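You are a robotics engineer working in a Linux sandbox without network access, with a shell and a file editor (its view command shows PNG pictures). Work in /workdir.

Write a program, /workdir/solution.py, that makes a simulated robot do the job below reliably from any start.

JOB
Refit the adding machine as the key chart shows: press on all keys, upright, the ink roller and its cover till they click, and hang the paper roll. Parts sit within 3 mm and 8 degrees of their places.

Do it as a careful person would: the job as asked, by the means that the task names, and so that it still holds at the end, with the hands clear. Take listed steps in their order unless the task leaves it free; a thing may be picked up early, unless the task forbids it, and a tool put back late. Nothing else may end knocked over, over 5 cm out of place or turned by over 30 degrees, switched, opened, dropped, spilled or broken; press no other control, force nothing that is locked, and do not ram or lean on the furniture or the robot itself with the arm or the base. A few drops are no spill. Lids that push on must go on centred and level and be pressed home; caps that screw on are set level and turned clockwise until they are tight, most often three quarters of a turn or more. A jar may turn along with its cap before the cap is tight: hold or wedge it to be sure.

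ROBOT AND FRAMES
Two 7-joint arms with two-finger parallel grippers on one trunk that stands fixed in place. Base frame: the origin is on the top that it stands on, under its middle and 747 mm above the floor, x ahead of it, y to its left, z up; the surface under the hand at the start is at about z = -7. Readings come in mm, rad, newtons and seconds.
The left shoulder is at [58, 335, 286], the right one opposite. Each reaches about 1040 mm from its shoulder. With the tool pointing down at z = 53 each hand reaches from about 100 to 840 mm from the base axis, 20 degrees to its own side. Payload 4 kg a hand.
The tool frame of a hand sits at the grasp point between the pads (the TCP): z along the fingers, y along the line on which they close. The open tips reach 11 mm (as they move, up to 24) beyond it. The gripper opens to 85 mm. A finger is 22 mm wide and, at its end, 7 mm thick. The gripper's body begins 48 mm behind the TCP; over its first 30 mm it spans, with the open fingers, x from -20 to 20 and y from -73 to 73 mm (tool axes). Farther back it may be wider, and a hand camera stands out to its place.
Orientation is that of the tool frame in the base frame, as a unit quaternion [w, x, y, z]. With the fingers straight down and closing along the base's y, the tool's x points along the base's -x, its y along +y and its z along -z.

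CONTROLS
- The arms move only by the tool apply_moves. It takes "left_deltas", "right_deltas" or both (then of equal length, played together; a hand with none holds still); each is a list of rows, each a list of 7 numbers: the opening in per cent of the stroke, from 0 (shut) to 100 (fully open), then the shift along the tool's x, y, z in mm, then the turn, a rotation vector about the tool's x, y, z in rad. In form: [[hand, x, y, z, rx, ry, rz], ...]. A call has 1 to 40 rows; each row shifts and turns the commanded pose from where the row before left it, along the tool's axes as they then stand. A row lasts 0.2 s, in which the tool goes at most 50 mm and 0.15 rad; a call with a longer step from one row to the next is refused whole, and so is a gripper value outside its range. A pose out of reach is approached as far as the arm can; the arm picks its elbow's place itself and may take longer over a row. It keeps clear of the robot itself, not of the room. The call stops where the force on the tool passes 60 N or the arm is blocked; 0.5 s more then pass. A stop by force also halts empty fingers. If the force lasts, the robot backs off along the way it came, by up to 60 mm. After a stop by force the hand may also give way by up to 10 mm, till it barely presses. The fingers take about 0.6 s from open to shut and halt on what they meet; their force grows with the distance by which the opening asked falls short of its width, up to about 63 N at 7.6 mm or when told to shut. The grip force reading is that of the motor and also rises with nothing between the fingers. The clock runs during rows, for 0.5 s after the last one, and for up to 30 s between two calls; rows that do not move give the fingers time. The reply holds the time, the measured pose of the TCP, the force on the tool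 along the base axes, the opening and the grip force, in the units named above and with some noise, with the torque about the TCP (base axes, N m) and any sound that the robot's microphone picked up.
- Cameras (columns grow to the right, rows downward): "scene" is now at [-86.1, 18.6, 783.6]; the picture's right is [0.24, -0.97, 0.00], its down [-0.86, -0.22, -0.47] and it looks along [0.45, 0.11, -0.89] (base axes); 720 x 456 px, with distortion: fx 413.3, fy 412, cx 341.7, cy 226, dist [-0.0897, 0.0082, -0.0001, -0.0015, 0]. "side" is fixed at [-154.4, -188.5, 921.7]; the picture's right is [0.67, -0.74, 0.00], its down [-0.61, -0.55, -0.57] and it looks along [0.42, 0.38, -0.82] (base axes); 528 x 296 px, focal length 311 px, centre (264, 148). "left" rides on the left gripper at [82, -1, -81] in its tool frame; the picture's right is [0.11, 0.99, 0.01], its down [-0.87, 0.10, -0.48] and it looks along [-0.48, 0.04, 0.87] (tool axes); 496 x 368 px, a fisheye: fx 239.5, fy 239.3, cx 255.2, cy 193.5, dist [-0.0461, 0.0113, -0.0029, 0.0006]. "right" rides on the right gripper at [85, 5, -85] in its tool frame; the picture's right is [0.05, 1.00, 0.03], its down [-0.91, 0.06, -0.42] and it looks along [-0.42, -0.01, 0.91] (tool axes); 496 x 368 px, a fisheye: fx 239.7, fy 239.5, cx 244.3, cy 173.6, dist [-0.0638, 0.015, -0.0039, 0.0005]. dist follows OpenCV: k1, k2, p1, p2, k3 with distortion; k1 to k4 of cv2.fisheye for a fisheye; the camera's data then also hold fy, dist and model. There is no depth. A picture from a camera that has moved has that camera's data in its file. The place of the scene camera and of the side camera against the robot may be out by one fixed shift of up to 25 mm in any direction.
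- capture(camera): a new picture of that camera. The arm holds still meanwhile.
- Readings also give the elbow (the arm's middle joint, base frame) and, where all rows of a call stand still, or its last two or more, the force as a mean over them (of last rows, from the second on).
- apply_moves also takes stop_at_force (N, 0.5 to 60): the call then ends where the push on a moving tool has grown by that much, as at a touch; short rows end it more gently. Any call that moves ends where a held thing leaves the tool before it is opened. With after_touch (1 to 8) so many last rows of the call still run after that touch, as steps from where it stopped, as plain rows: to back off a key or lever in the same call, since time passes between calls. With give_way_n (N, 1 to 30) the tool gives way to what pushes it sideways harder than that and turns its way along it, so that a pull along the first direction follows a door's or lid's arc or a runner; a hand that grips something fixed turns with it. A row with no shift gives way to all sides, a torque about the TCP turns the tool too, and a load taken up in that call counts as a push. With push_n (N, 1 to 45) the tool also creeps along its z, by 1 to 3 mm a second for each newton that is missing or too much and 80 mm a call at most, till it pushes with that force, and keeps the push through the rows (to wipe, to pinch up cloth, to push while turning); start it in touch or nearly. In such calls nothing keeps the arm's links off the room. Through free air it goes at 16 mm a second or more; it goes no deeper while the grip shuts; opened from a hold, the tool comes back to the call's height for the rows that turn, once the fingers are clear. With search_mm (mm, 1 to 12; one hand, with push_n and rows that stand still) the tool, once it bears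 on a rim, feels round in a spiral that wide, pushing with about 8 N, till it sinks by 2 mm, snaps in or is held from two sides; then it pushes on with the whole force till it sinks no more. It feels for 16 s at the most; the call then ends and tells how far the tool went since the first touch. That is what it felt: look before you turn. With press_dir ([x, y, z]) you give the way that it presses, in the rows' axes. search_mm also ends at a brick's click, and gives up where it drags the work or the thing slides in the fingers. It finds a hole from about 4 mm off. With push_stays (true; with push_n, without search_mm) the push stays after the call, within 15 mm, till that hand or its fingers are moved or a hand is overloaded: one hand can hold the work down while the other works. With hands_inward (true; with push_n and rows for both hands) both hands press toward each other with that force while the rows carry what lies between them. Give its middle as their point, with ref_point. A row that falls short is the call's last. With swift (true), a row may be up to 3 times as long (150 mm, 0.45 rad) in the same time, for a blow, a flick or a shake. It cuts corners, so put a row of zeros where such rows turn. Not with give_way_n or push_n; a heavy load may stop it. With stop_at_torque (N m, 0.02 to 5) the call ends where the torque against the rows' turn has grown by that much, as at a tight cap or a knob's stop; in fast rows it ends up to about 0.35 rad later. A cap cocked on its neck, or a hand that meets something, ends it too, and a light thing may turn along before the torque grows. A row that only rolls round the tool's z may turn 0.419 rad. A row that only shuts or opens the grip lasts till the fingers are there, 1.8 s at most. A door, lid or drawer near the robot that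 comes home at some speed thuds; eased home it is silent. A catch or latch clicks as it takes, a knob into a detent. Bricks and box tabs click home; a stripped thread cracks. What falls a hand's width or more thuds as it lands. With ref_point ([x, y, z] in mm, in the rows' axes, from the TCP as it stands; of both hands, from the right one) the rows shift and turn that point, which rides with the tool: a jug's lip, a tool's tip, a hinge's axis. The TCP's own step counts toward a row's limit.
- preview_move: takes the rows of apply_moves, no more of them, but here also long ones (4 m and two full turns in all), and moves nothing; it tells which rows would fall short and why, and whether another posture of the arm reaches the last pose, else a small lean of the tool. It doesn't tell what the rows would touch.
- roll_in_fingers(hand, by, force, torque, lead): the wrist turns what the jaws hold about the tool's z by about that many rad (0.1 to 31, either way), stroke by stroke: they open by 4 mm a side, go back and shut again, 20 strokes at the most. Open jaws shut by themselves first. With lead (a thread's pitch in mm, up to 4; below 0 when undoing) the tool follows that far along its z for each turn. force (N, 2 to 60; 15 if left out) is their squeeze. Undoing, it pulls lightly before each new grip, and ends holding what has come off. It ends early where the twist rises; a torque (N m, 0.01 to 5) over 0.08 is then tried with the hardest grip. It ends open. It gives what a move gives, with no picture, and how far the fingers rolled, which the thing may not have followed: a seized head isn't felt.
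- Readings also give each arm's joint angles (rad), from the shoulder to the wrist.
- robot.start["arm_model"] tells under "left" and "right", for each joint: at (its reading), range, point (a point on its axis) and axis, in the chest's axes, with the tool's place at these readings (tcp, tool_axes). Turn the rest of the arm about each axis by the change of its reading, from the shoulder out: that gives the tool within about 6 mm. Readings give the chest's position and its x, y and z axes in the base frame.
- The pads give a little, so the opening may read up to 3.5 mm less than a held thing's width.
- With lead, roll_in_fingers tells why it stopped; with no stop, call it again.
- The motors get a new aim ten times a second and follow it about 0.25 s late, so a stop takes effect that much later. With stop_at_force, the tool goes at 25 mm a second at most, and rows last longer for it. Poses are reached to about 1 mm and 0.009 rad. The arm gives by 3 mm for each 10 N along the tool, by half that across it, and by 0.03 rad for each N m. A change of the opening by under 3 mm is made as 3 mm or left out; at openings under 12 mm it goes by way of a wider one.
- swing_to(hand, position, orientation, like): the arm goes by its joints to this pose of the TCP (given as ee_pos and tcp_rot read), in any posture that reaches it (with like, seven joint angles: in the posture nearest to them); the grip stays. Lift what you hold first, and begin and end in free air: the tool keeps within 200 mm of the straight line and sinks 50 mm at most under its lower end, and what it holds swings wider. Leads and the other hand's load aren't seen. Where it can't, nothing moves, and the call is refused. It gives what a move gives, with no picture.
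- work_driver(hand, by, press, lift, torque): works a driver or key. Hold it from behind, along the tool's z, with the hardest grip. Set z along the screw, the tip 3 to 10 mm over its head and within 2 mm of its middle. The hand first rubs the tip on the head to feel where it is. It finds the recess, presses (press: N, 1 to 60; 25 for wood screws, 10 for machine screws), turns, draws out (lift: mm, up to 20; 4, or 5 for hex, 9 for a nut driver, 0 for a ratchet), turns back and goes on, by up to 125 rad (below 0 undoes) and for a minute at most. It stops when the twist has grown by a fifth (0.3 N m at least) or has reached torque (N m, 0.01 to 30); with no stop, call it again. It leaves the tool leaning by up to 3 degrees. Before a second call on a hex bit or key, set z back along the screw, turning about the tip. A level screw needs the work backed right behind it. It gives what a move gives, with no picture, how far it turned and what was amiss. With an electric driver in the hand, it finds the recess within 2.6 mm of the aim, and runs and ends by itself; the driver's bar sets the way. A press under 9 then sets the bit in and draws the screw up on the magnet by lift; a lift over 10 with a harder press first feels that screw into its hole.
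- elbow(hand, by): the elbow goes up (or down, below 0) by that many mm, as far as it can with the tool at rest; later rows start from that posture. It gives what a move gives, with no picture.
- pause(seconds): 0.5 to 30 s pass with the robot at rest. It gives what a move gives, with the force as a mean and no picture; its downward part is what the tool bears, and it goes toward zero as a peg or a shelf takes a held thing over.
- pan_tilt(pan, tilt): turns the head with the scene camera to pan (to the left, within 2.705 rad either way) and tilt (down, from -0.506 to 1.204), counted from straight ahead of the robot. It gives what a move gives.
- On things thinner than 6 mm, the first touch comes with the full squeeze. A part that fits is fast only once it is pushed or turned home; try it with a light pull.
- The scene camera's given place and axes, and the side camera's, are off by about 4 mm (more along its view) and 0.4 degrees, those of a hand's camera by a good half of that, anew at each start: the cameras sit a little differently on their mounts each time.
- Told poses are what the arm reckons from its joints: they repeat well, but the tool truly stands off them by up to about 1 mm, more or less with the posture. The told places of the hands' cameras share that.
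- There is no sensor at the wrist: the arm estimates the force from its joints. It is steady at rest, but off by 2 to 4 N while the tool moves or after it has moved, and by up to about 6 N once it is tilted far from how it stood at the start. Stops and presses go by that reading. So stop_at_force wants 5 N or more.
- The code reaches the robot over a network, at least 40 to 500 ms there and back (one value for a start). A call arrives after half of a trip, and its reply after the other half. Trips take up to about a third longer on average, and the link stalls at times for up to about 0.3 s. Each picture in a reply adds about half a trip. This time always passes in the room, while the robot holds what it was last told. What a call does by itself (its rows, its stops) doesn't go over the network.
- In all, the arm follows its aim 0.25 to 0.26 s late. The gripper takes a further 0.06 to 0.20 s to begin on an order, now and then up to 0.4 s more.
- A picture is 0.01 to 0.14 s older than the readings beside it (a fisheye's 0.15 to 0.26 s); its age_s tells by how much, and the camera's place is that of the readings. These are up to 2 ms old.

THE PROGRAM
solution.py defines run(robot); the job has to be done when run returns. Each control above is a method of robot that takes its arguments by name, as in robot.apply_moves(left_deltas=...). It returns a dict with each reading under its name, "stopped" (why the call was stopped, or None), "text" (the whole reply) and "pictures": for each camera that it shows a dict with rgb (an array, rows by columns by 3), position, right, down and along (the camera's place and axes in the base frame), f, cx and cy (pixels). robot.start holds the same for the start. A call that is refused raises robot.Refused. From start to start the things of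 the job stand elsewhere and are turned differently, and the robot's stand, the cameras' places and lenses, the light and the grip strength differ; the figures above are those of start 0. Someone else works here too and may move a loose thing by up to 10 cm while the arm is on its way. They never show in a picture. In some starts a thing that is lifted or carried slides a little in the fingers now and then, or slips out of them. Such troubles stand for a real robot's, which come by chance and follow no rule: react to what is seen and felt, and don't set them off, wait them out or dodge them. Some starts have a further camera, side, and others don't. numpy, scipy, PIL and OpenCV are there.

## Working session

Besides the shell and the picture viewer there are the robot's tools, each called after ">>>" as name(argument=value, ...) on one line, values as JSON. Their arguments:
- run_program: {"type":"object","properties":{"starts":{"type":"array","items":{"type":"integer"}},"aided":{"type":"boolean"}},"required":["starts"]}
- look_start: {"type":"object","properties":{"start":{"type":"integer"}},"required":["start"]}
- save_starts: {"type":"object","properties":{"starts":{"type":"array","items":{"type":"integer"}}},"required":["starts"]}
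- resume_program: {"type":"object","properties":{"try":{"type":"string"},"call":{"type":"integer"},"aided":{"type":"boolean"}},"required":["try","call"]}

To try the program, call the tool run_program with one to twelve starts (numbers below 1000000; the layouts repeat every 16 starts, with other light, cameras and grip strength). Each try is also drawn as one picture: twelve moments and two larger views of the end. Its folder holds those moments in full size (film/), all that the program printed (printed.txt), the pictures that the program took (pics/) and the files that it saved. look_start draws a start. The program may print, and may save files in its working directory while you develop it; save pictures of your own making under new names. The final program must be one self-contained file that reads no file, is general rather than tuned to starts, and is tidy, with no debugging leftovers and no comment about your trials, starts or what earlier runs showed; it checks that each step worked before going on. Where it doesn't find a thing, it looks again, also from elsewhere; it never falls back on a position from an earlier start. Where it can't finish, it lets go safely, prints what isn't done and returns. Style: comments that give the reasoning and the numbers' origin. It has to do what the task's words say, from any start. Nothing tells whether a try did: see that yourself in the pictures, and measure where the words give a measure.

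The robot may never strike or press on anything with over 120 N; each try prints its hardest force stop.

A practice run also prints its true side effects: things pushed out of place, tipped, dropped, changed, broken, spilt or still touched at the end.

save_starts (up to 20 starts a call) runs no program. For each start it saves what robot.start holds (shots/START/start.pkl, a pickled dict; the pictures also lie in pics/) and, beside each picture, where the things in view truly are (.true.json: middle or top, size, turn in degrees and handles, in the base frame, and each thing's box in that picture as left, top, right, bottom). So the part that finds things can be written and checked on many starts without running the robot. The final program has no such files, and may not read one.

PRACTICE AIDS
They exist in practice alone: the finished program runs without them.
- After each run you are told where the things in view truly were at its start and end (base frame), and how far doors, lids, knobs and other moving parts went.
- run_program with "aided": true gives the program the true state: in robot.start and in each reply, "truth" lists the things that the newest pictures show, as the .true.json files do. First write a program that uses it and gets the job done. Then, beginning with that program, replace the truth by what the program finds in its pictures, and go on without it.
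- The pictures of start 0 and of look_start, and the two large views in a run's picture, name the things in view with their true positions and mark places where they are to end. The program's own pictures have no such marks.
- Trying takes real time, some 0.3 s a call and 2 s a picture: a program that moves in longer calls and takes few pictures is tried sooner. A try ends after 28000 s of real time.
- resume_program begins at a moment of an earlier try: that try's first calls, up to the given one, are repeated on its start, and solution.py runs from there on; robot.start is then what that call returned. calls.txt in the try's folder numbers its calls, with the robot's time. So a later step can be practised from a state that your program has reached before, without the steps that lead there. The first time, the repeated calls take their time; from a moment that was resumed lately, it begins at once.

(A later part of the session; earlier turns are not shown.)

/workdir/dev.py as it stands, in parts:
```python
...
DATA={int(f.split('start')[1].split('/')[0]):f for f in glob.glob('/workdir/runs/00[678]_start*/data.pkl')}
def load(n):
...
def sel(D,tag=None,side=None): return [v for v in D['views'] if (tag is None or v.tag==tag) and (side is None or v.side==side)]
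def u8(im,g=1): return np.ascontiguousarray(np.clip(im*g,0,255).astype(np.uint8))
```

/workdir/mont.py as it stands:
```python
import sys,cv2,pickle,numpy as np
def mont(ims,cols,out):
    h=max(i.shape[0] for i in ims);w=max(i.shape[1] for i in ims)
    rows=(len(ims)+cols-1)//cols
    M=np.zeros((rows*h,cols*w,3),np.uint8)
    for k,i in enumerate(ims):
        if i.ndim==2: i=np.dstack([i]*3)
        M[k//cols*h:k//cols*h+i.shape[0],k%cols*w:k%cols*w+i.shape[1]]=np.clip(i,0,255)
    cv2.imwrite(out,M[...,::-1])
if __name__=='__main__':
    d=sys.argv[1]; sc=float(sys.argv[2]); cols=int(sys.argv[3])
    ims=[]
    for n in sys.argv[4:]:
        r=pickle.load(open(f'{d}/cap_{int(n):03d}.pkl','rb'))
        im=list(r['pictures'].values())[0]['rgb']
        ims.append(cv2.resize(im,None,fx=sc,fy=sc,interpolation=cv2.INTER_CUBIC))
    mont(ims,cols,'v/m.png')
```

```bash
cd /workdir && ls && cat src/a_base.py
```

```text
collect.py
dev.py
ex_lib.py
geo.py
mont.py
pics
runs
shots
solution.py
src
start0
t1.py
t2.py
t3.py
t4.py
t5.py
t6.py
v
x0.pkl
import itertools
import math

import cv2
import numpy as np
from scipy.ndimage import gaussian_filter1d
from scipy.optimize import least_squares, linear_sum_assignment
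from scipy.spatial.transform import Rotation

# ----------------------------------------------------------------------------
# Geometry. Lengths are in mm, angles in rad, poses are 4 x 4 matrices.
# ----------------------------------------------------------------------------
X, Y, Z = np.eye(3)
DEG = math.pi / 180
FINGERS_DOWN = np.diag([1.0, -1.0, -1.0])   # tool axes: camera toward +x, fingers down


def turn(vector):
    return cv2.Rodrigues(np.asarray(vector, float))[0]


def turn_of(matrix):
    return Rotation.from_matrix(matrix).as_rotvec()


def pose(position=(0, 0, 0), rotation=np.eye(3)):
    result = np.eye(4)
    result[:3, :3], result[:3, 3] = rotation, position
    return result


def inverse(frame):
    return pose(-frame[:3, :3].T @ frame[:3, 3], frame[:3, :3].T)


def place(frame, points):
    """Points given in a frame, expressed in that frame's parent."""
    return np.asarray(points, float) @ frame[:3, :3].T + frame[:3, 3]


def shifted(frame, shift):
    return pose(frame[:3, 3] + shift, frame[:3, :3])


def norm(vectors):
    return np.linalg.norm(vectors, axis=-1)


def unit(vectors):
    return vectors / (norm(vectors)[..., None] + 1e-12)


def wrap(angle):
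    return (angle + math.pi) % (2 * math.pi) - math.pi


def heading(vector):
    return math.atan2(vector[1], vector[0])


def angle_about(axis, start, end):
    return math.atan2(np.cross(start, end) @ axis, start @ end)


def swing_between(start, end):
    """The shortest rotation vector that takes one unit vector to another."""
    axis = np.cross(start, end)
    if norm(axis) < 1e-6 and start @ end < 0:
        return math.pi * unit(np.cross(start, [1.0, 0.3, 0.1]))
    return unit(axis) * math.atan2(norm(axis), start @ end)


def gap_between(a, b):
    """Distance and angle between two poses."""
    return norm(a[:3, 3] - b[:3, 3]), norm(turn_of(a[:3, :3].T @ b[:3, :3]))


class Setback(Exception):
    """A step did not work; the caller may look again and retry."""


# ----------------------------------------------------------------------------
# Pictures
# ----------------------------------------------------------------------------
class View:
    """One picture with its lens and the pose of its camera."""

    def __init__(self, picture):
        self.rgb = np.asarray(picture["rgb"], np.float32)
        axes = np.column_stack([picture["right"], picture["down"], picture["along"]])
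        self.camera = pose(picture["position"], Rotation.from_matrix(axes).as_matrix())
        self.focal = np.array([picture["f"], picture.get("fy", picture["f"])])
        self.centre = np.array([picture["cx"], picture["cy"]])
        self.dist = np.array(picture.get("dist", np.zeros(5)), float)
        self.fisheye = picture.get("model") == "fisheye"
        self.tool = None    # pose and finger gap of the hand that carries the camera
        self.gap = None

    @property
    def eye(self):
        return self.camera[:3, 3]

    def project(self, points):
        q = (np.asarray(points, float) - self.eye) @ self.camera[:3, :3]
        k = self.dist
        if self.fisheye:
            r = np.hypot(q[..., 0], q[..., 1]) + 1e-9
            angle = np.arctan2(r, q[..., 2])
            flat = q[..., :2] * (angle * self._stretch(angle) / r)[..., None]
        else:
            x, y = np.moveaxis(np.clip(q[..., :2] / np.maximum(q[..., 2:], 1), -1.5, 1.5), -1, 0)
            r2 = x * x + y * y
            gain = 1 + r2 * (k[0] + r2 * (k[1] + r2 * k[4]))
            flat = np.stack([x * gain + 2 * k[2] * x * y + k[3] * (r2 + 2 * x * x),
                             y * gain + 2 * k[3] * x * y + k[2] * (r2 + 2 * y * y)], -1)
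        return flat * self.focal + self.centre

    def _stretch(self, angle):
        a2, k = angle * angle, self.dist
        return 1 + a2 * (k[0] + a2 * (k[1] + a2 * (k[2] + a2 * k[3])))

    def rays(self, pixels):
        flat = (np.asarray(pixels, float) - self.centre) / self.focal
        if self.fisheye:
            angle = radius = norm(flat)[..., None] + 1e-9
            for _ in range(7):
                angle = radius / self._stretch(angle)
            q = np.concatenate([flat * np.sin(angle) / radius, np.cos(angle)], -1)
        else:
            flat = cv2.undistortPoints(flat.reshape(-1, 1, 2), np.eye(3), self.dist).reshape(flat.shape)
            q = unit(np.concatenate([flat, np.ones_like(flat[..., :1])], -1))
        return q @ self.camera[:3, :3].T

    def sample(self, points):
        """The colours seen at an array (rows, columns, 3) of points."""
        pixels = self.project(points).astype(np.float32)
        return cv2.remap(self.rgb, pixels[..., 0], pixels[..., 1], cv2.INTER_CUBIC,
                         borderMode=cv2.BORDER_REPLICATE)


def plane_grid(frame, width, height, step):
    """Points of a frame's x-y plane, laid out as a picture with x right and y up."""
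    across = (np.arange(width) - (width - 1) / 2) * step
    up = ((height - 1) / 2 - np.arange(height)) * step
    return frame[:3, 3] + across[None, :, None] * frame[:3, 0] + up[:, None, None] * frame[:3, 1]
```

```bash
cd /workdir && cat src/b_arm.py src/c_edges.py
```

```text
# ----------------------------------------------------------------------------
# Arms
# ----------------------------------------------------------------------------
STROKE = 85.0


class Arm:
    """One arm with its gripper and hand camera."""

    def __init__(self, robot, side):
        self.robot, self.side = robot, side
        self.reply = robot.start
        model = robot.start["arm_model"][side]
        joints = np.array(model["point"]) + robot.start["chest position"]
        self.shoulder = np.array([joints[0, 0], joints[0, 1], joints[1, 2]])
        self.upper, self.fore = norm(joints[3] - joints[1]), norm(joints[5] - joints[3])
        self.hand = norm(np.array(model["tcp"]) - model["point"][5])
        self.sense = np.sign(model["axis"][0][2])   # the arms count their twists oppositely
        self.limits = np.array(model["range"])
        self.aim = self.tool
        self.opening = STROKE
        self.heard = []
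        self.told_mount = inverse(self.tool) @ View(self._picture()).camera
        self.mount = self.told_mount

    @property
    def tool(self):
        w, x, y, z = self.reply[self.side + "_tcp_rot"]
        return pose(self.reply[self.side + "_ee_pos"], Rotation.from_quat([x, y, z, w]).as_matrix())

    @property
    def force(self):
        return np.array(self.reply[self.side + "_contact_force"])

    @property
    def gap(self):
        return self.reply[self.side + "_finger_gap"]

    @property
    def joints(self):
        return np.array(self.reply[self.side + "_joint angles"])

    def _picture(self):
        return self.robot.capture(camera=self.side)["pictures"][self.side]

    def _take(self, reply):
        self.reply = reply
        if reply.get("heard"):
            self.heard.append(str(reply["heard"]))

    def rest(self, seconds=0.5):
        self._take(self.robot.pause(seconds=seconds))

    def look(self):
        view = View(self._picture())
        view.tool, view.gap = view.camera @ inverse(self.told_mount), self.gap
        view.camera = view.tool @ self.mount
        return view

    def posture(self, tool):
        """Joint angles and elbow for a tool pose with the elbow straight up, or None."""
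        reach = tool[:3, 3] - self.hand * tool[:3, 2] - self.shoulder
        length = norm(reach)
        bend = (length ** 2 - self.upper ** 2 - self.fore ** 2) / (2 * self.upper * self.fore)
        if not math.cos(self.limits[3, 1] - 0.02) < bend < math.cos(0.45):
            return None
        normal = turn(Z * heading(reach)) @ Y
        lift = math.acos((self.upper + self.fore * bend) / length)
        upper = turn(-normal * lift) @ unit(reach)
        fore = unit(reach - self.upper * upper)
        hinge = unit(np.cross(fore, tool[:3, 2]))
        angles = np.array([self.sense * heading(reach), angle_about(normal, Z, upper), 0, math.acos(bend),
                           -self.sense * angle_about(fore, normal, hinge), angle_about(hinge, fore, tool[:3, 2]),
                           -self.sense * angle_about(tool[:3, 2], -hinge, tool[:3, 1])])
        return angles, self.shoulder + self.upper * upper

    def polar(self, tool):
        """Bearing, radius, height, lean (two numbers) and roll of a pose, as seen from the shoulder."""
        offset = tool[:3, 3] - self.shoulder
        rotation = turn(-Z * heading(offset)) @ tool[:3, :3]
        lean = swing_between(-Z, rotation[:, 2])
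        roll = heading(turn(-lean) @ rotation[:, 0])
        return np.array([heading(offset), norm(offset[:2]), tool[2, 3], lean[0], lean[1], roll])

    def from_polar(self, values):
        bearing, radius, height, lean_x, lean_y, roll = values
        outward = turn(Z * bearing)
        position = self.shoulder * [1, 1, 0] + radius * outward[:, 0] + height * Z
        return pose(position, outward @ turn([lean_x, lean_y, 0]) @ turn(Z * roll) @ FINGERS_DOWN)

    def rows(self, poses, step=45.0, swing=0.14):
        rows, at = [], self.aim
        for goal in poses:
            shift, rotation = goal[:3, 3] - at[:3, 3], turn_of(at[:3, :3].T @ goal[:3, :3])
            count = max(1, math.ceil(max(norm(shift) / step, norm(rotation) / swing)))
            for index in range(count):
                axes = at[:3, :3] @ turn(rotation * index / count)
                rows.append([100 * self.opening / STROKE, *(shift @ axes / count), *(rotation / count)])
            at = goal
        return [[float(value) for value in row] for row in rows]

    def move(self, poses, step=45.0, settle=3, **options):
        rows = self.rows(list(poses) + [poses[-1]] * settle, step)
        for first in range(0, len(rows), 40):
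            self._take(self.robot.apply_moves(**{self.side + "_deltas": rows[first:first + 40]}, **options))
            if self.reply["stopped"]:
                self.aim = self.tool
                return False
        self.aim = poses[-1]
        return True

    def route(self, goal, height):
        start, end = self.polar(self.aim), self.polar(goal)
        twist = self.sense * self.joints[6]
        start[5] = twist + wrap(start[5] - twist)
        high = max(height, min(start[2], end[2]))
        start[2], end[2] = max(high, start[2]), max(high, end[2])
        change = end - start
        length = math.hypot(change[0] * max(start[1], end[1]), change[1], change[2])
        count = max(1, math.ceil(max(length / 42, (abs(change[0] + change[5]) + norm(change[3:5])) / 0.13)))
        return [self.from_polar(start + change * k / count) for k in range(count + 1)] + [goal]

    def grip(self, opening):
        self.opening = opening
        self.move([self.aim], settle=2)


# ----------------------------------------------------------------------------
# Edges: known shapes are laid over a picture and drawn to the edges found there
# ----------------------------------------------------------------------------
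FINGER_WIDTH, FINGER_THICKNESS = 22.0, 6.6
BRIGHTER, DARKER = np.ones(3) / 3, -np.ones(3) / 3   # how a shape differs from its surroundings


def tip_reach(gap):
    """How far the fingertips end beyond the TCP. They swing on 57 mm links: 10.5 mm open, 23.7 at a key's width."""
    return math.sqrt(57.15 ** 2 - (gap / 2 - 5.7) ** 2) - 33.3


class Box:
    """A box round the origin of its frame, with edges rounded by a radius."""

    def __init__(self, frame, size, radius=0.0):
        self.frame, self.half, self.radius = frame, np.asarray(size, float) / 2, radius

    def distance(self, points):
        """Signed distance of points from the surface, below 0 inside."""
        excess = np.abs(place(inverse(self.frame), points)) - self.half
        return norm(np.maximum(excess, 0)) + np.minimum(excess.max(-1), 0)

    def hides(self, eye, points):
        """Whether the box lies between the eye and each point."""
        back = inverse(self.frame)
        start = place(back, eye)
        way = place(back, points) - start + 1e-9
        low, high = (-self.half - start) / way, (self.half - start) / way
        enter, leave = np.minimum(low, high).max(-1), np.maximum(low, high).min(-1)
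        return (enter < leave) & (enter < 1) & (leave > 0)

    def outline(self, eye, spacing, foot=True):
        """Points on the silhouette seen from the eye, and its outward normals there."""
        eye = place(inverse(self.frame), eye)
        core = self.half - self.radius
        points, normals = [np.zeros((0, 3))], [np.zeros((0, 3))]
        for along, (i, j) in enumerate([(1, 2), (0, 2), (0, 1)]):
            for a, b in itertools.product((-1, 1), repeat=2):
                # An edge is on the silhouette where just one of its two faces looks at the eye.
                if (a * eye[i] > self.half[i]) == (b * eye[j] > self.half[j]) or (j == 2 and b < 0 and not foot):
                    continue
                count = max(2, round(2 * core[along] / spacing))
                edge = np.zeros((count, 3))
                edge[:, along] = core[along] * ((2 * np.arange(count) + 1) / count - 1) * 0.9
                edge[:, i], edge[:, j] = a * core[i], b * core[j]
                normal = unit(np.cross(np.eye(3)[along], edge[0] - eye))
                normal *= np.sign(a * normal[i] + b * normal[j])
                points.append(edge + self.radius * normal)
                normals.append(np.tile(normal, (count, 1)))
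        return place(self.frame, np.vstack(points)), np.vstack(normals) @ self.frame[:3, :3].T

    def rim(self, eye, spacing):
        """Points round the top face, and the normals that lead away from it in the picture."""
        eye = place(inverse(self.frame), eye)
        # On a rounded edge the shade changes most half way round the rounding.
        half = self.half - self.radius * (1 - math.sqrt(0.5))
        points, normals = [], []
        for (along, across), sign in itertools.product([(0, 1), (1, 0)], (-1, 1)):
            count = max(2, round(2 * half[along] / spacing))
            edge = np.tile(half * [sign, sign, 1], (count, 1))
            edge[:, along] = (half[along] - 1.2) * ((2 * np.arange(count) + 1) / count - 1)
            normal = unit(np.cross(np.eye(3)[along], edge[0] - eye))
            points.append(edge)
            normals.append(np.tile(normal * np.sign(sign * normal[across]), (count, 1)))
        return place(self.frame, np.vstack(points)), np.vstack(normals) @ self.frame[:3, :3].T


def hand_boxes(tool, gap):
    """The parts of a hand that its own camera cannot see through, with a millimetre to spare."""
    tip = tip_reach(gap)
    fingers = [Box(tool @ pose([0, side * (gap / 2 + 6.5), tip - 19]), (24, 15, 40)) for side in (-1, 1)]
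    return fingers + [Box(tool @ pose([0, 0, tip - 66]), (42, 150, 60))]


def visible(view, points, blockers=()):
    """Which points are inside the picture and not hidden by the hand or the given boxes."""
    pixels = view.project(points)
    rows, columns = view.rgb.shape[:2]
    seen = np.all((pixels > 3) & (pixels < [columns - 4, rows - 4]), -1)
    if view.fisheye:
        seen &= norm(pixels - view.centre) < 235    # the lens draws a circle of about 245 px
    if view.tool is not None and view.gap is not None:
        blockers = [*blockers, *hand_boxes(view.tool, view.gap)]
    for box in blockers:
        seen &= ~box.hides(view.eye, points)
    return seen


class Edges:
    """Edges found in one view. Each is a plane through the camera on which a point of the model has to lie."""

    def __init__(self, view, frame, scale, shapes, reach):
        """shapes: (points, outward normals, colour weights, least contrast) in the base frame."""
        points, normals = np.vstack([s[0] for s in shapes]), np.vstack([s[1] for s in shapes])
        colours = np.vstack([np.broadcast_to(s[2], s[0].shape) for s in shapes])
        least = np.concatenate([np.full(len(s[0]), s[3]) for s in shapes])
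        self.view, self.sought = view, len(points)
        if not len(points):
            self.points, self.planes, self.offsets = points, points, np.zeros(0)
            return
        step = 0.2
        offsets = np.arange(-reach - 3 * step, reach + 3.5 * step, step)
        along = np.cross(normals, unit(points - view.eye))
        lines = points[:, None] + normals[:, None] * offsets[None, :, None]
        colour = np.mean([view.sample(lines + k * along[:, None]) for k in (-0.6, 0, 0.6)], 0)
        slope = -gaussian_filter1d(np.einsum("ijk,ik->ij", colour, colours), 1.5, order=1, axis=1, mode="nearest") / step
        peak = slope[:, 3:-3].argmax(1) + 3
        before, at, after = (slope[np.arange(len(peak)), peak + k] for k in (-1, 0, 1))
        found = (at > least) & (at >= before) & (at >= after)
        offset = offsets[peak] + step * (after - before) / (2 * np.maximum(2 * at - before - after, 1e-6))
        planes = unit(np.cross(points + normals * offset[:, None] - view.eye, along))
        self.offsets = offset[found]
        self.points = place(inverse(frame), points[found]) / scale
        self.planes = planes[found] @ view.camera[:3, :3]

    def misfit(self, frame, scale=1.0, camera=None):
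        relative = inverse(self.view.camera if camera is None else camera) @ frame
        return np.sum(place(relative, self.points * scale) * self.planes, 1)

    def agreeing(self, frame, scale=1.0):
        return int(np.sum(np.abs(self.misfit(frame, scale)) < 0.6))


def nudged(frame, change):
    """A frame shifted by change[:3] and turned about its origin by change[3:], both in its parent's axes."""
    return pose(frame[:3, 3] + change[:3], turn(change[3:6]) @ frame[:3, :3])


def solve(misfit, spreads, tolerance):
    """The changes that make a misfit least. Each is expected within its spread; outliers count for little."""
    spreads = np.asarray(spreads, float)
    values = np.zeros(len(spreads))
    start = misfit(values)
    slopes = np.column_stack([(misfit(spreads * 1e-3 * e) - start) / 1e-3 for e in np.eye(len(spreads))])
    for index in range(12):
        errors = misfit(values * spreads)
        width = tolerance * max(1.0, 3.0 - 0.4 * index)
        weighted = slopes.T / (1 + (errors / width) ** 2) ** 2 / tolerance ** 2
        values -= np.linalg.solve(weighted @ slopes + np.eye(len(values)), weighted @ errors + values)
    return values * spreads
```

```bash
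cd /workdir && cat src/d_machine.py dev.py t6.py collect.py
```

```text
# ----------------------------------------------------------------------------
# The adding machine
# ----------------------------------------------------------------------------
# Its shape at scale 1, triangulated with the hand cameras. The frame lies on the table under the
# middle stem of the top row, x to the user's right and y toward the display. The machine and all
# its parts share one scale, which is measured along with the pose.
PITCH = 25.0
STEM_TOP = 38.0
# Column and row of each stem; the long keys span two cells.
STEMS = [(c, r) for r in range(3) for c in range(5) if r < 2 or c < 3] + [(3, 2.5), (4, 2.5), (0.5, 3), (2, 3)]
# Boxes as: y of the middle, height of the top, size, rounding.
SHAPES = {
    "deck": (18.0, 25.0, (160.0, 226.0, 25.0), 3.0),
    "hump": (74.5, 42.0, (160.0, 113.0, 42.0), 3.0),
    "display": (43.0, 45.0, (112.3, 22.4, 1.0), 0.0),
    "plinth": (96.0, 49.0, (78.2, 42.6, 7.0), 0.0),
    "peg": (96.0, 58.0, (12.0, 6.0, 10.0), 0.0),
}


class Machine:
    """Where the machine stands, how large it is, and the boxes of the parts on it."""

    def __init__(self, frame, scale):
        self.frame, self.scale = frame, scale
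        self.fitted = {}

    def box(self, x, y, top, size, radius=0.0):
        middle = self.scale * np.array([x, y, top - size[2] / 2])
        return Box(self.frame @ pose(middle), self.scale * np.array(size), self.scale * radius)

    def shape(self, name):
        return self.box(0, *SHAPES[name])

    def stem(self, cell):
        return self.box((cell[0] - 2) * PITCH, -cell[1] * PITCH, STEM_TOP, (6.0, 6.0, 10.0))

    def edges(self, view, reach, blockers=()):
        """The machine's edges in a view: the pale stems, peg and display, and the dark body against the table."""
        deck, hump = self.shape("deck"), self.shape("hump")
        pale = [self.stem(cell).rim(view.eye, 3) for cell in STEMS]
        pale += [self.shape("display").rim(view.eye, 6), self.shape("peg").rim(view.eye, 3)]
        points, normals = (np.vstack(both) for both in zip(*pale))
        blockers = [*blockers, *self.fitted.values()]
        seen = visible(view, points, [hump, *blockers])
        shapes = [(points[seen], normals[seen], BRIGHTER, 12)]
        for body in (deck, hump):
            points, normals = body.outline(view.eye, 6, foot=False)
            seen = visible(view, points + 2 * normals, [deck, hump, *blockers])
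            seen &= visible(view, points - 2 * normals, blockers)
            shapes.append((points[seen], normals[seen], DARKER, 10))
        return Edges(view, self.frame, self.scale, shapes, reach)

    def track(self, view, blockers=(), reaches=(2.5, 1.5, 1.0), rescale=0.0, rise=0.5):
        """Draws the pose to one view. Returns how many edges then agree, and how many were sought."""
        for reach in reaches:
            edges = self.edges(view, reach, blockers)
            change = solve(lambda c: edges.misfit(nudged(self.frame, c), self.scale + c[6]),
                           [5, 5, rise, 0, 0, 0.1, rescale], reach / 3)
            self.frame, self.scale = nudged(self.frame, change), self.scale + change[6]
        return edges.agreeing(self.frame, self.scale), edges.sought


def brightness(rgb):
    return np.log(np.maximum(rgb.mean(-1), 0) + 20).astype(np.float32)


def band(image, fine, coarse):
    return cv2.GaussianBlur(image, (0, 0), fine) - cv2.GaussianBlur(image, (0, 0), coarse)


def machine_sketch():
    """The machine from above at 1 mm a pixel, centred on its frame, in the grey levels that it shows."""
    sketch = np.full((361, 361, 3), 130, np.float32)

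    def paint(x, y, width, length, level):
        sketch[round(180.5 - y - length / 2):round(180.5 - y + length / 2),
               round(180.5 + x - width / 2):round(180.5 + x + width / 2)] = level

    for name, level in (("deck", 70), ("display", 140), ("plinth", 45), ("peg", 190)):
        paint(0, SHAPES[name][0], *SHAPES[name][2][:2], level)
    for column, row in STEMS:
        for size, level in ((15, 45), (7, 190)):
            paint((column - 2) * PITCH, -row * PITCH, size, size, level)
    return brightness(sketch)


def spot_machine(view, around, span, headings, scales, step):
    """Slides the sketch over the view. Returns the best correlation and the machine that it stands for."""
    size, side = int(250 / step), int((250 + 2 * span) / step)
    grid = plane_grid(pose(around + Z * STEM_TOP), side, side, step)
    picture = band(brightness(view.sample(grid)), 0.7, 5)
    picture *= cv2.erode(visible(view, grid).astype(np.uint8), np.ones((5, 5), np.uint8))
    sketch = band(machine_sketch(), 0.9 * step, 5 * step)
    best = (-1.0, None)
    for angle, scale in itertools.product(headings, scales):
        warp = cv2.getRotationMatrix2D((180, 180), angle / DEG, scale / step)
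        warp[:, 2] += (size - 1) / 2 - 180
        scores = cv2.matchTemplate(picture, cv2.warpAffine(sketch, warp, (size, size)), cv2.TM_CCOEFF_NORMED)
        _, score, _, (column, row) = cv2.minMaxLoc(scores)
        if score > best[0]:
            offset = step * np.array([column - (side - size) / 2, (side - size) / 2 - row, 0])
            best = (score, Machine(pose(around + offset, turn(Z * angle)), scale))
    return best


def finger_edges(view, reach):
    """The silhouettes of the open fingertips, whose places in the tool frame are known."""
    tip, shapes = tip_reach(STROKE), []
    for side in (-1, 1):
        pad = Box(view.tool @ pose([0, side * (STROKE + FINGER_THICKNESS) / 2, tip - 10]),
                  (FINGER_WIDTH, FINGER_THICKNESS, 20))
        points, normals = pad.outline(view.eye, 1.2)
        _, y, z = place(inverse(view.tool), points).T
        # A finger's back thickens 5 mm above its tip, and the pad goes on above the part modelled.
        free = np.where(np.abs(y) > STROKE / 2 + 0.1, z > tip - 6, z > tip - 19.5)
        shapes.append((points[free], normals[free], DARKER, 15))
    return Edges(view, view.tool, 1.0, shapes, reach)


def calibrate(machine, machine_views, finger_views):
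    """Fits the machine and one hand camera's mount together. Returns the mount.

    The fingers fix where the camera sits; the machine, seen from several sides, fixes how it is turned.
    """
    mount = inverse(finger_views[0].tool) @ finger_views[0].camera
    # Until height and scale are known, each view needs a fit of its own to find the right edges.
    on_machine = []
    for view in machine_views:
        angles = heading(machine.frame[:3, 0]) + np.arange(-4, 5, 2) * DEG
        _, alone = spot_machine(view, machine.frame[:3, 3], 45, angles, (0.9, 0.95, 1.0, 1.05, 1.1), 2.0)
        agreeing, sought = alone.track(view, reaches=(3, 3, 2, 1), rescale=0.1, rise=0)
        if agreeing > max(60, 0.5 * sought):
            on_machine.append(alone.edges(view, 1.0))
            machine.frame, machine.scale = alone.frame, alone.scale
    if len(on_machine) < 2:
        raise Setback("the machine was not seen clearly from two sides")
    for reach in (4.5, 3.0, 1.5, 1.0):
        on_fingers = [finger_edges(view, reach) for view in finger_views]

        def misfit(change):
            new_mount, frame = nudged(mount, change[7:13]), nudged(machine.frame, change)
            errors = [e.misfit(np.eye(4), 1.0, new_mount) for e in on_fingers]
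            for edges, sag in zip(on_machine, change[13:].reshape(-1, 3)):
                camera = shifted(edges.view.tool, sag) @ new_mount
                errors.append(edges.misfit(frame, machine.scale + change[6], camera))
            return np.concatenate(errors)

        # The true tool stands up to 1 mm off the told one, differently in each posture.
        spreads = [5, 5, 10, 0, 0, 0.1, 0.1] + [3] * 3 + [0.005] * 3 + [0.2] * 3 * len(on_machine)
        change = solve(misfit, spreads, reach / 3)
        mount = nudged(mount, change[7:13])
        machine.frame, machine.scale = nudged(machine.frame, change), machine.scale + change[6]
        for view in {*machine_views, *finger_views}:
            view.camera = view.tool @ mount
    calibrate.debug = (on_machine, on_fingers, change)
    return mount
import glob,pickle,copy,time,sys,os
for _f in sorted(glob.glob('/workdir/src/*.py')): exec(compile(open(_f).read(),_f,'exec'))
from mont import mont
np.set_printoptions(precision=2,suppress=True,linewidth=200)
DATA={int(f.split('start')[1].split('/')[0]):f for f in glob.glob('/workdir/runs/00[678]_start*/data.pkl')}
def load(n):
    D=pickle.load(open(DATA[n],'rb')); D['views']=[]
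    for d in D['data']:
        if 'pic' not in d: continue
        v=View(d['pic']); v.tag=d['tag']; v.side=d['side']; v.truth={t['name']:t for t in d['truth']}
        if d['side']!='scene': v.tool=v.camera@inverse(D['mount'][d['side']]); v.gap=d['gap']
        D['views'].append(v)
    D['s']=D['truth']['adding machine']['size'][1]/267
    return D
def sel(D,tag=None,side=None): return [v for v in D['views'] if (tag is None or v.tag==tag) and (side is None or v.side==side)]
def u8(im,g=1): return np.ascontiguousarray(np.clip(im*g,0,255).astype(np.uint8))
from dev import *
out={}
for n in sorted(DATA):
    D=load(n); m=D['truth']['adding machine']; s=D['s']
    M=pose([m['centre'][0],m['centre'][1],m['foot_top_z'][0]],turn(Z*m['yaw']*DEG))@pose([0,-39*s,0])
    t=time.time()
    sc,mc=spot_machine(sel(D,'scene')[0],np.array([320,100,-6.]),250,np.arange(0,360,5)*DEG,[1.0],4.0)
    print(n,'scene %.2f'%sc,mc.frame[:3,3]-M[:3,3],'%.1f'%(wrap(heading(mc.frame[:3,0])-m['yaw']*DEG)/DEG),'t %.1f'%(time.time()-t))
    for side in ('left','right'):
        if n==2 and side=='left': continue
        k=Machine(mc.frame.copy(),1.0); t=time.time()
        fv=sel(D,'survey',side)
        mt=calibrate(k,sel(D,'machine',side),fv); om,of,ch=calibrate.debug
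        told=D['mount'][side]; tz=[d['tool'][2,3] for d in D['data'] if d['tag']=='touch' and d['side']==side]
        print('   ',side,len(om),'/',len(sel(D,'machine',side)),'dp',k.frame[:3,3]-M[:3,3],'yaw %.1f ds %.3f'%(wrap(heading(k.frame[:3,0])-m['yaw']*DEG)/DEG,k.scale-s),'mount',mt[:3,3]-told[:3,3],1000*turn_of(mt[:3,:3]@told[:3,:3].T),'sag %.2f'%np.abs(ch[13:]).max(),'fing',sum(e.agreeing(e.view.tool) for e in of),sum(e.sought for e in of),'touch',np.array(tz)-23.7-k.frame[2,3]-45*k.scale,'t %.1f'%(time.time()-t))
        out[n,side]=(mt,k.frame,k.scale)
pickle.dump(out,open('cal.pkl','wb'))

import pickle, time, sys
def run(robot):
    sys.stdout=open('log.txt','w'); np.set_printoptions(precision=2,suppress=True,linewidth=200)
    L,R=Arm(robot,'left'),Arm(robot,'right'); data=[]
    T={t['name']:t for t in robot.start['truth']}
    def snap(a,tag):
        side=a if isinstance(a,str) else a.side
        r=robot.capture(camera=side)
        for t in r['truth']: T[t['name']]=t
        data.append(dict(tag=tag,side=side,pic=r['pictures'][side],gap=None if isinstance(a,str) else a.gap,truth=r['truth']))
    def go(a,g,h=130):
        t=time.time(); ok=a.move(a.route(g,h)); e=gap_between(a.tool,g); q=a.posture(g)
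        print(a.side,g[:3,3],'err %.1f %.3f'%e,'q',a.joints,'mine',None if q is None else q[0],a.reply[a.side+'_elbow'],a.reply['stopped'],'rt %.1f'%(time.time()-t), 'BAD' if e[0]>2.5 or e[1]>.02 else '')
        if e[0]>2.5 or e[1]>.02: print(a.reply['text'][:400]); a.aim=a.tool
    def camera_over(a,p,height,chi,lean=0,ahead=25):
        best=None
        b=heading(p-a.shoulder)
        for ln in np.arange(lean,0.8,0.1):
            Rm=turn(Z*b)@turn(Y*ln)@turn(Z*chi)@FINGERS_DOWN
            g=pose(p+Rm@np.array([-85+ahead,0,85-height]),Rm)
            if a.posture(g) is not None and g[2,3]>p[2]+40: return g
    park={L:L.from_polar([.3,300,330,0,0,-2.6]),R:R.from_polar([-.1,300,330,0,0,2.6])}
    go(L,park[L],300); go(R,park[R],300)
    robot.pan_tilt(pan=0.12,tilt=1.05); robot.pause(seconds=.5); snap('scene','scene')
    m=T['adding machine']; s=m['size'][1]/267; M=pose([m['centre'][0],m['centre'][1],m['foot_top_z'][0]],turn(Z*m['yaw']*DEG))
    z0=m['foot_top_z'][0]
    for a,sg in((L,-1),(R,1)):
        for phi,r in ([(.3,400),(-.1,400),(-.1,270),(.35,270),(.8,270)] if a is L else [(.0,280),(.4,330),(.8,280)]):
            go(a,a.from_polar([phi,r,165,0,0,sg*math.pi/2+(0.5*sg)])); snap(a,'survey')
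        go(a,a.from_polar([sg*1.2,300,110,0,0,sg*2.0]))
        for g in (85,50,19,0):
            a.grip(g); a.rest(); snap(a,'fingers')
        a.grip(85)
        kb=place(M,[0,-55*s,38*s])
        for chi,ln in [(sg*2.8,0),(sg*1.5,0),(sg*2.8,.4),(sg*.3,0),(-sg*1.4,0)]:
            g=camera_over(a,kb,175,chi,ln,ahead=45)
            if g is not None and g[0,3]<450 and g[2,3]>z0+105: go(a,g); snap(a,'machine')
        p=place(M,[0,-2*s,0]); g=pose(p+Z*110,turn(Z*(heading(p-a.shoulder)+sg*2.6))@FINGERS_DOWN)
        if a.posture(g) is not None:
            a.opening=19; go(a,g); snap(a,'hover'); a.move([shifted(g,-Z*25)]); snap(a,'hover')
            a.move([shifted(g,-Z*60)],step=2,settle=0,stop_at_force=8); a.rest(); print('touch',a.tool[:3,3],a.force)
            a.move([shifted(a.aim,-Z*2)]); print('touch2',a.tool[:3,3],a.force); data.append(dict(tag='touch',side=a.side,tool=a.tool)); a.move([g])
        a.opening=85
        items=[t for n,t in T.items() if n!='adding machine' and (t['centre'][1]>100)==(a is L)]
        items.sort(key=lambda t:heading(np.array(t['centre'])-a.shoulder))
        for t in items:
            p=np.array(t['centre'])+Z*t['size'][2]/2
            for ahead,hh in((10,140),(80,135)):
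                g=camera_over(a,p,hh+(30 if a is R else 0),sg*2.5,ahead=ahead)
                if g is not None and (norm(g[:2,3]-M[:2,3])>190 or g[2,3]>z0+110):
                    rows=a.rows(a.route(g,100)[::-3][::-1],500,3)
                    pv=robot.preview_move(**{a.side+'_deltas':rows})
                    if 'every row' not in pv['text']: print('preview',t['name'],g[:3,3],pv['text']); continue
                    go(a,g,100 if ahead==10 else 0); snap(a,t['name'])
        go(a,park[a],150)
    pickle.dump(dict(data=data,truth=T,mount={a.side:a.told_mount for a in(L,R)},start={k:v for k,v in robot.start.items() if k!='pictures'}),open('data.pkl','wb'))
    sys.stdout.flush()
```

View /workdir/start0/pics/000_scene.png

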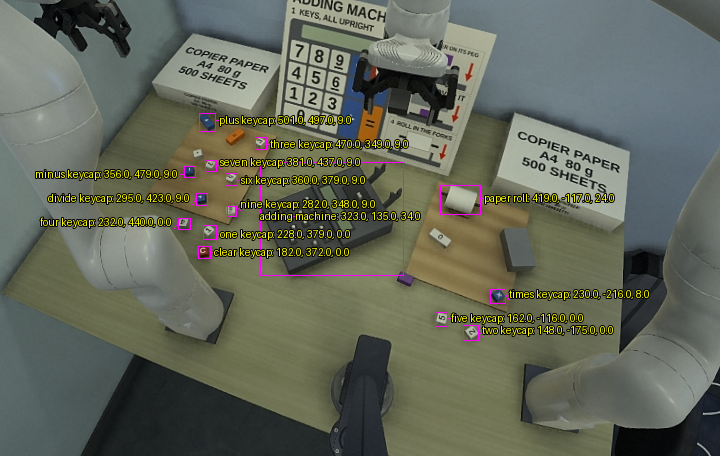

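```bash
cd /workdir && cat mont.py && cat > t7.py <<'E'
from dev import *
ims=[]
for n in sorted(DATA):
    D=load(n); ims.append(u8(sel(D,'scene')[0].rgb))
mont(ims[:6],2,'v/m.png')
E
python t7.py
```

```text
import sys,cv2,pickle,numpy as np
def mont(ims,cols,out):
    h=max(i.shape[0] for i in ims);w=max(i.shape[1] for i in ims)
    rows=(len(ims)+cols-1)//cols
    M=np.zeros((rows*h,cols*w,3),np.uint8)
    for k,i in enumerate(ims):
        if i.ndim==2: i=np.dstack([i]*3)
        M[k//cols*h:k//cols*h+i.shape[0],k%cols*w:k%cols*w+i.shape[1]]=np.clip(i,0,255)
    cv2.imwrite(out,M[...,::-1])
if __name__=='__main__':
    d=sys.argv[1]; sc=float(sys.argv[2]); cols=int(sys.argv[3])
    ims=[]
    for n in sys.argv[4:]:
        r=pickle.load(open(f'{d}/cap_{int(n):03d}.pkl','rb'))
        im=list(r['pictures'].values())[0]['rgb']
        ims.append(cv2.resize(im,None,fx=sc,fy=sc,interpolation=cv2.INTER_CUBIC))
    mont(ims,cols,'v/m.png')
```

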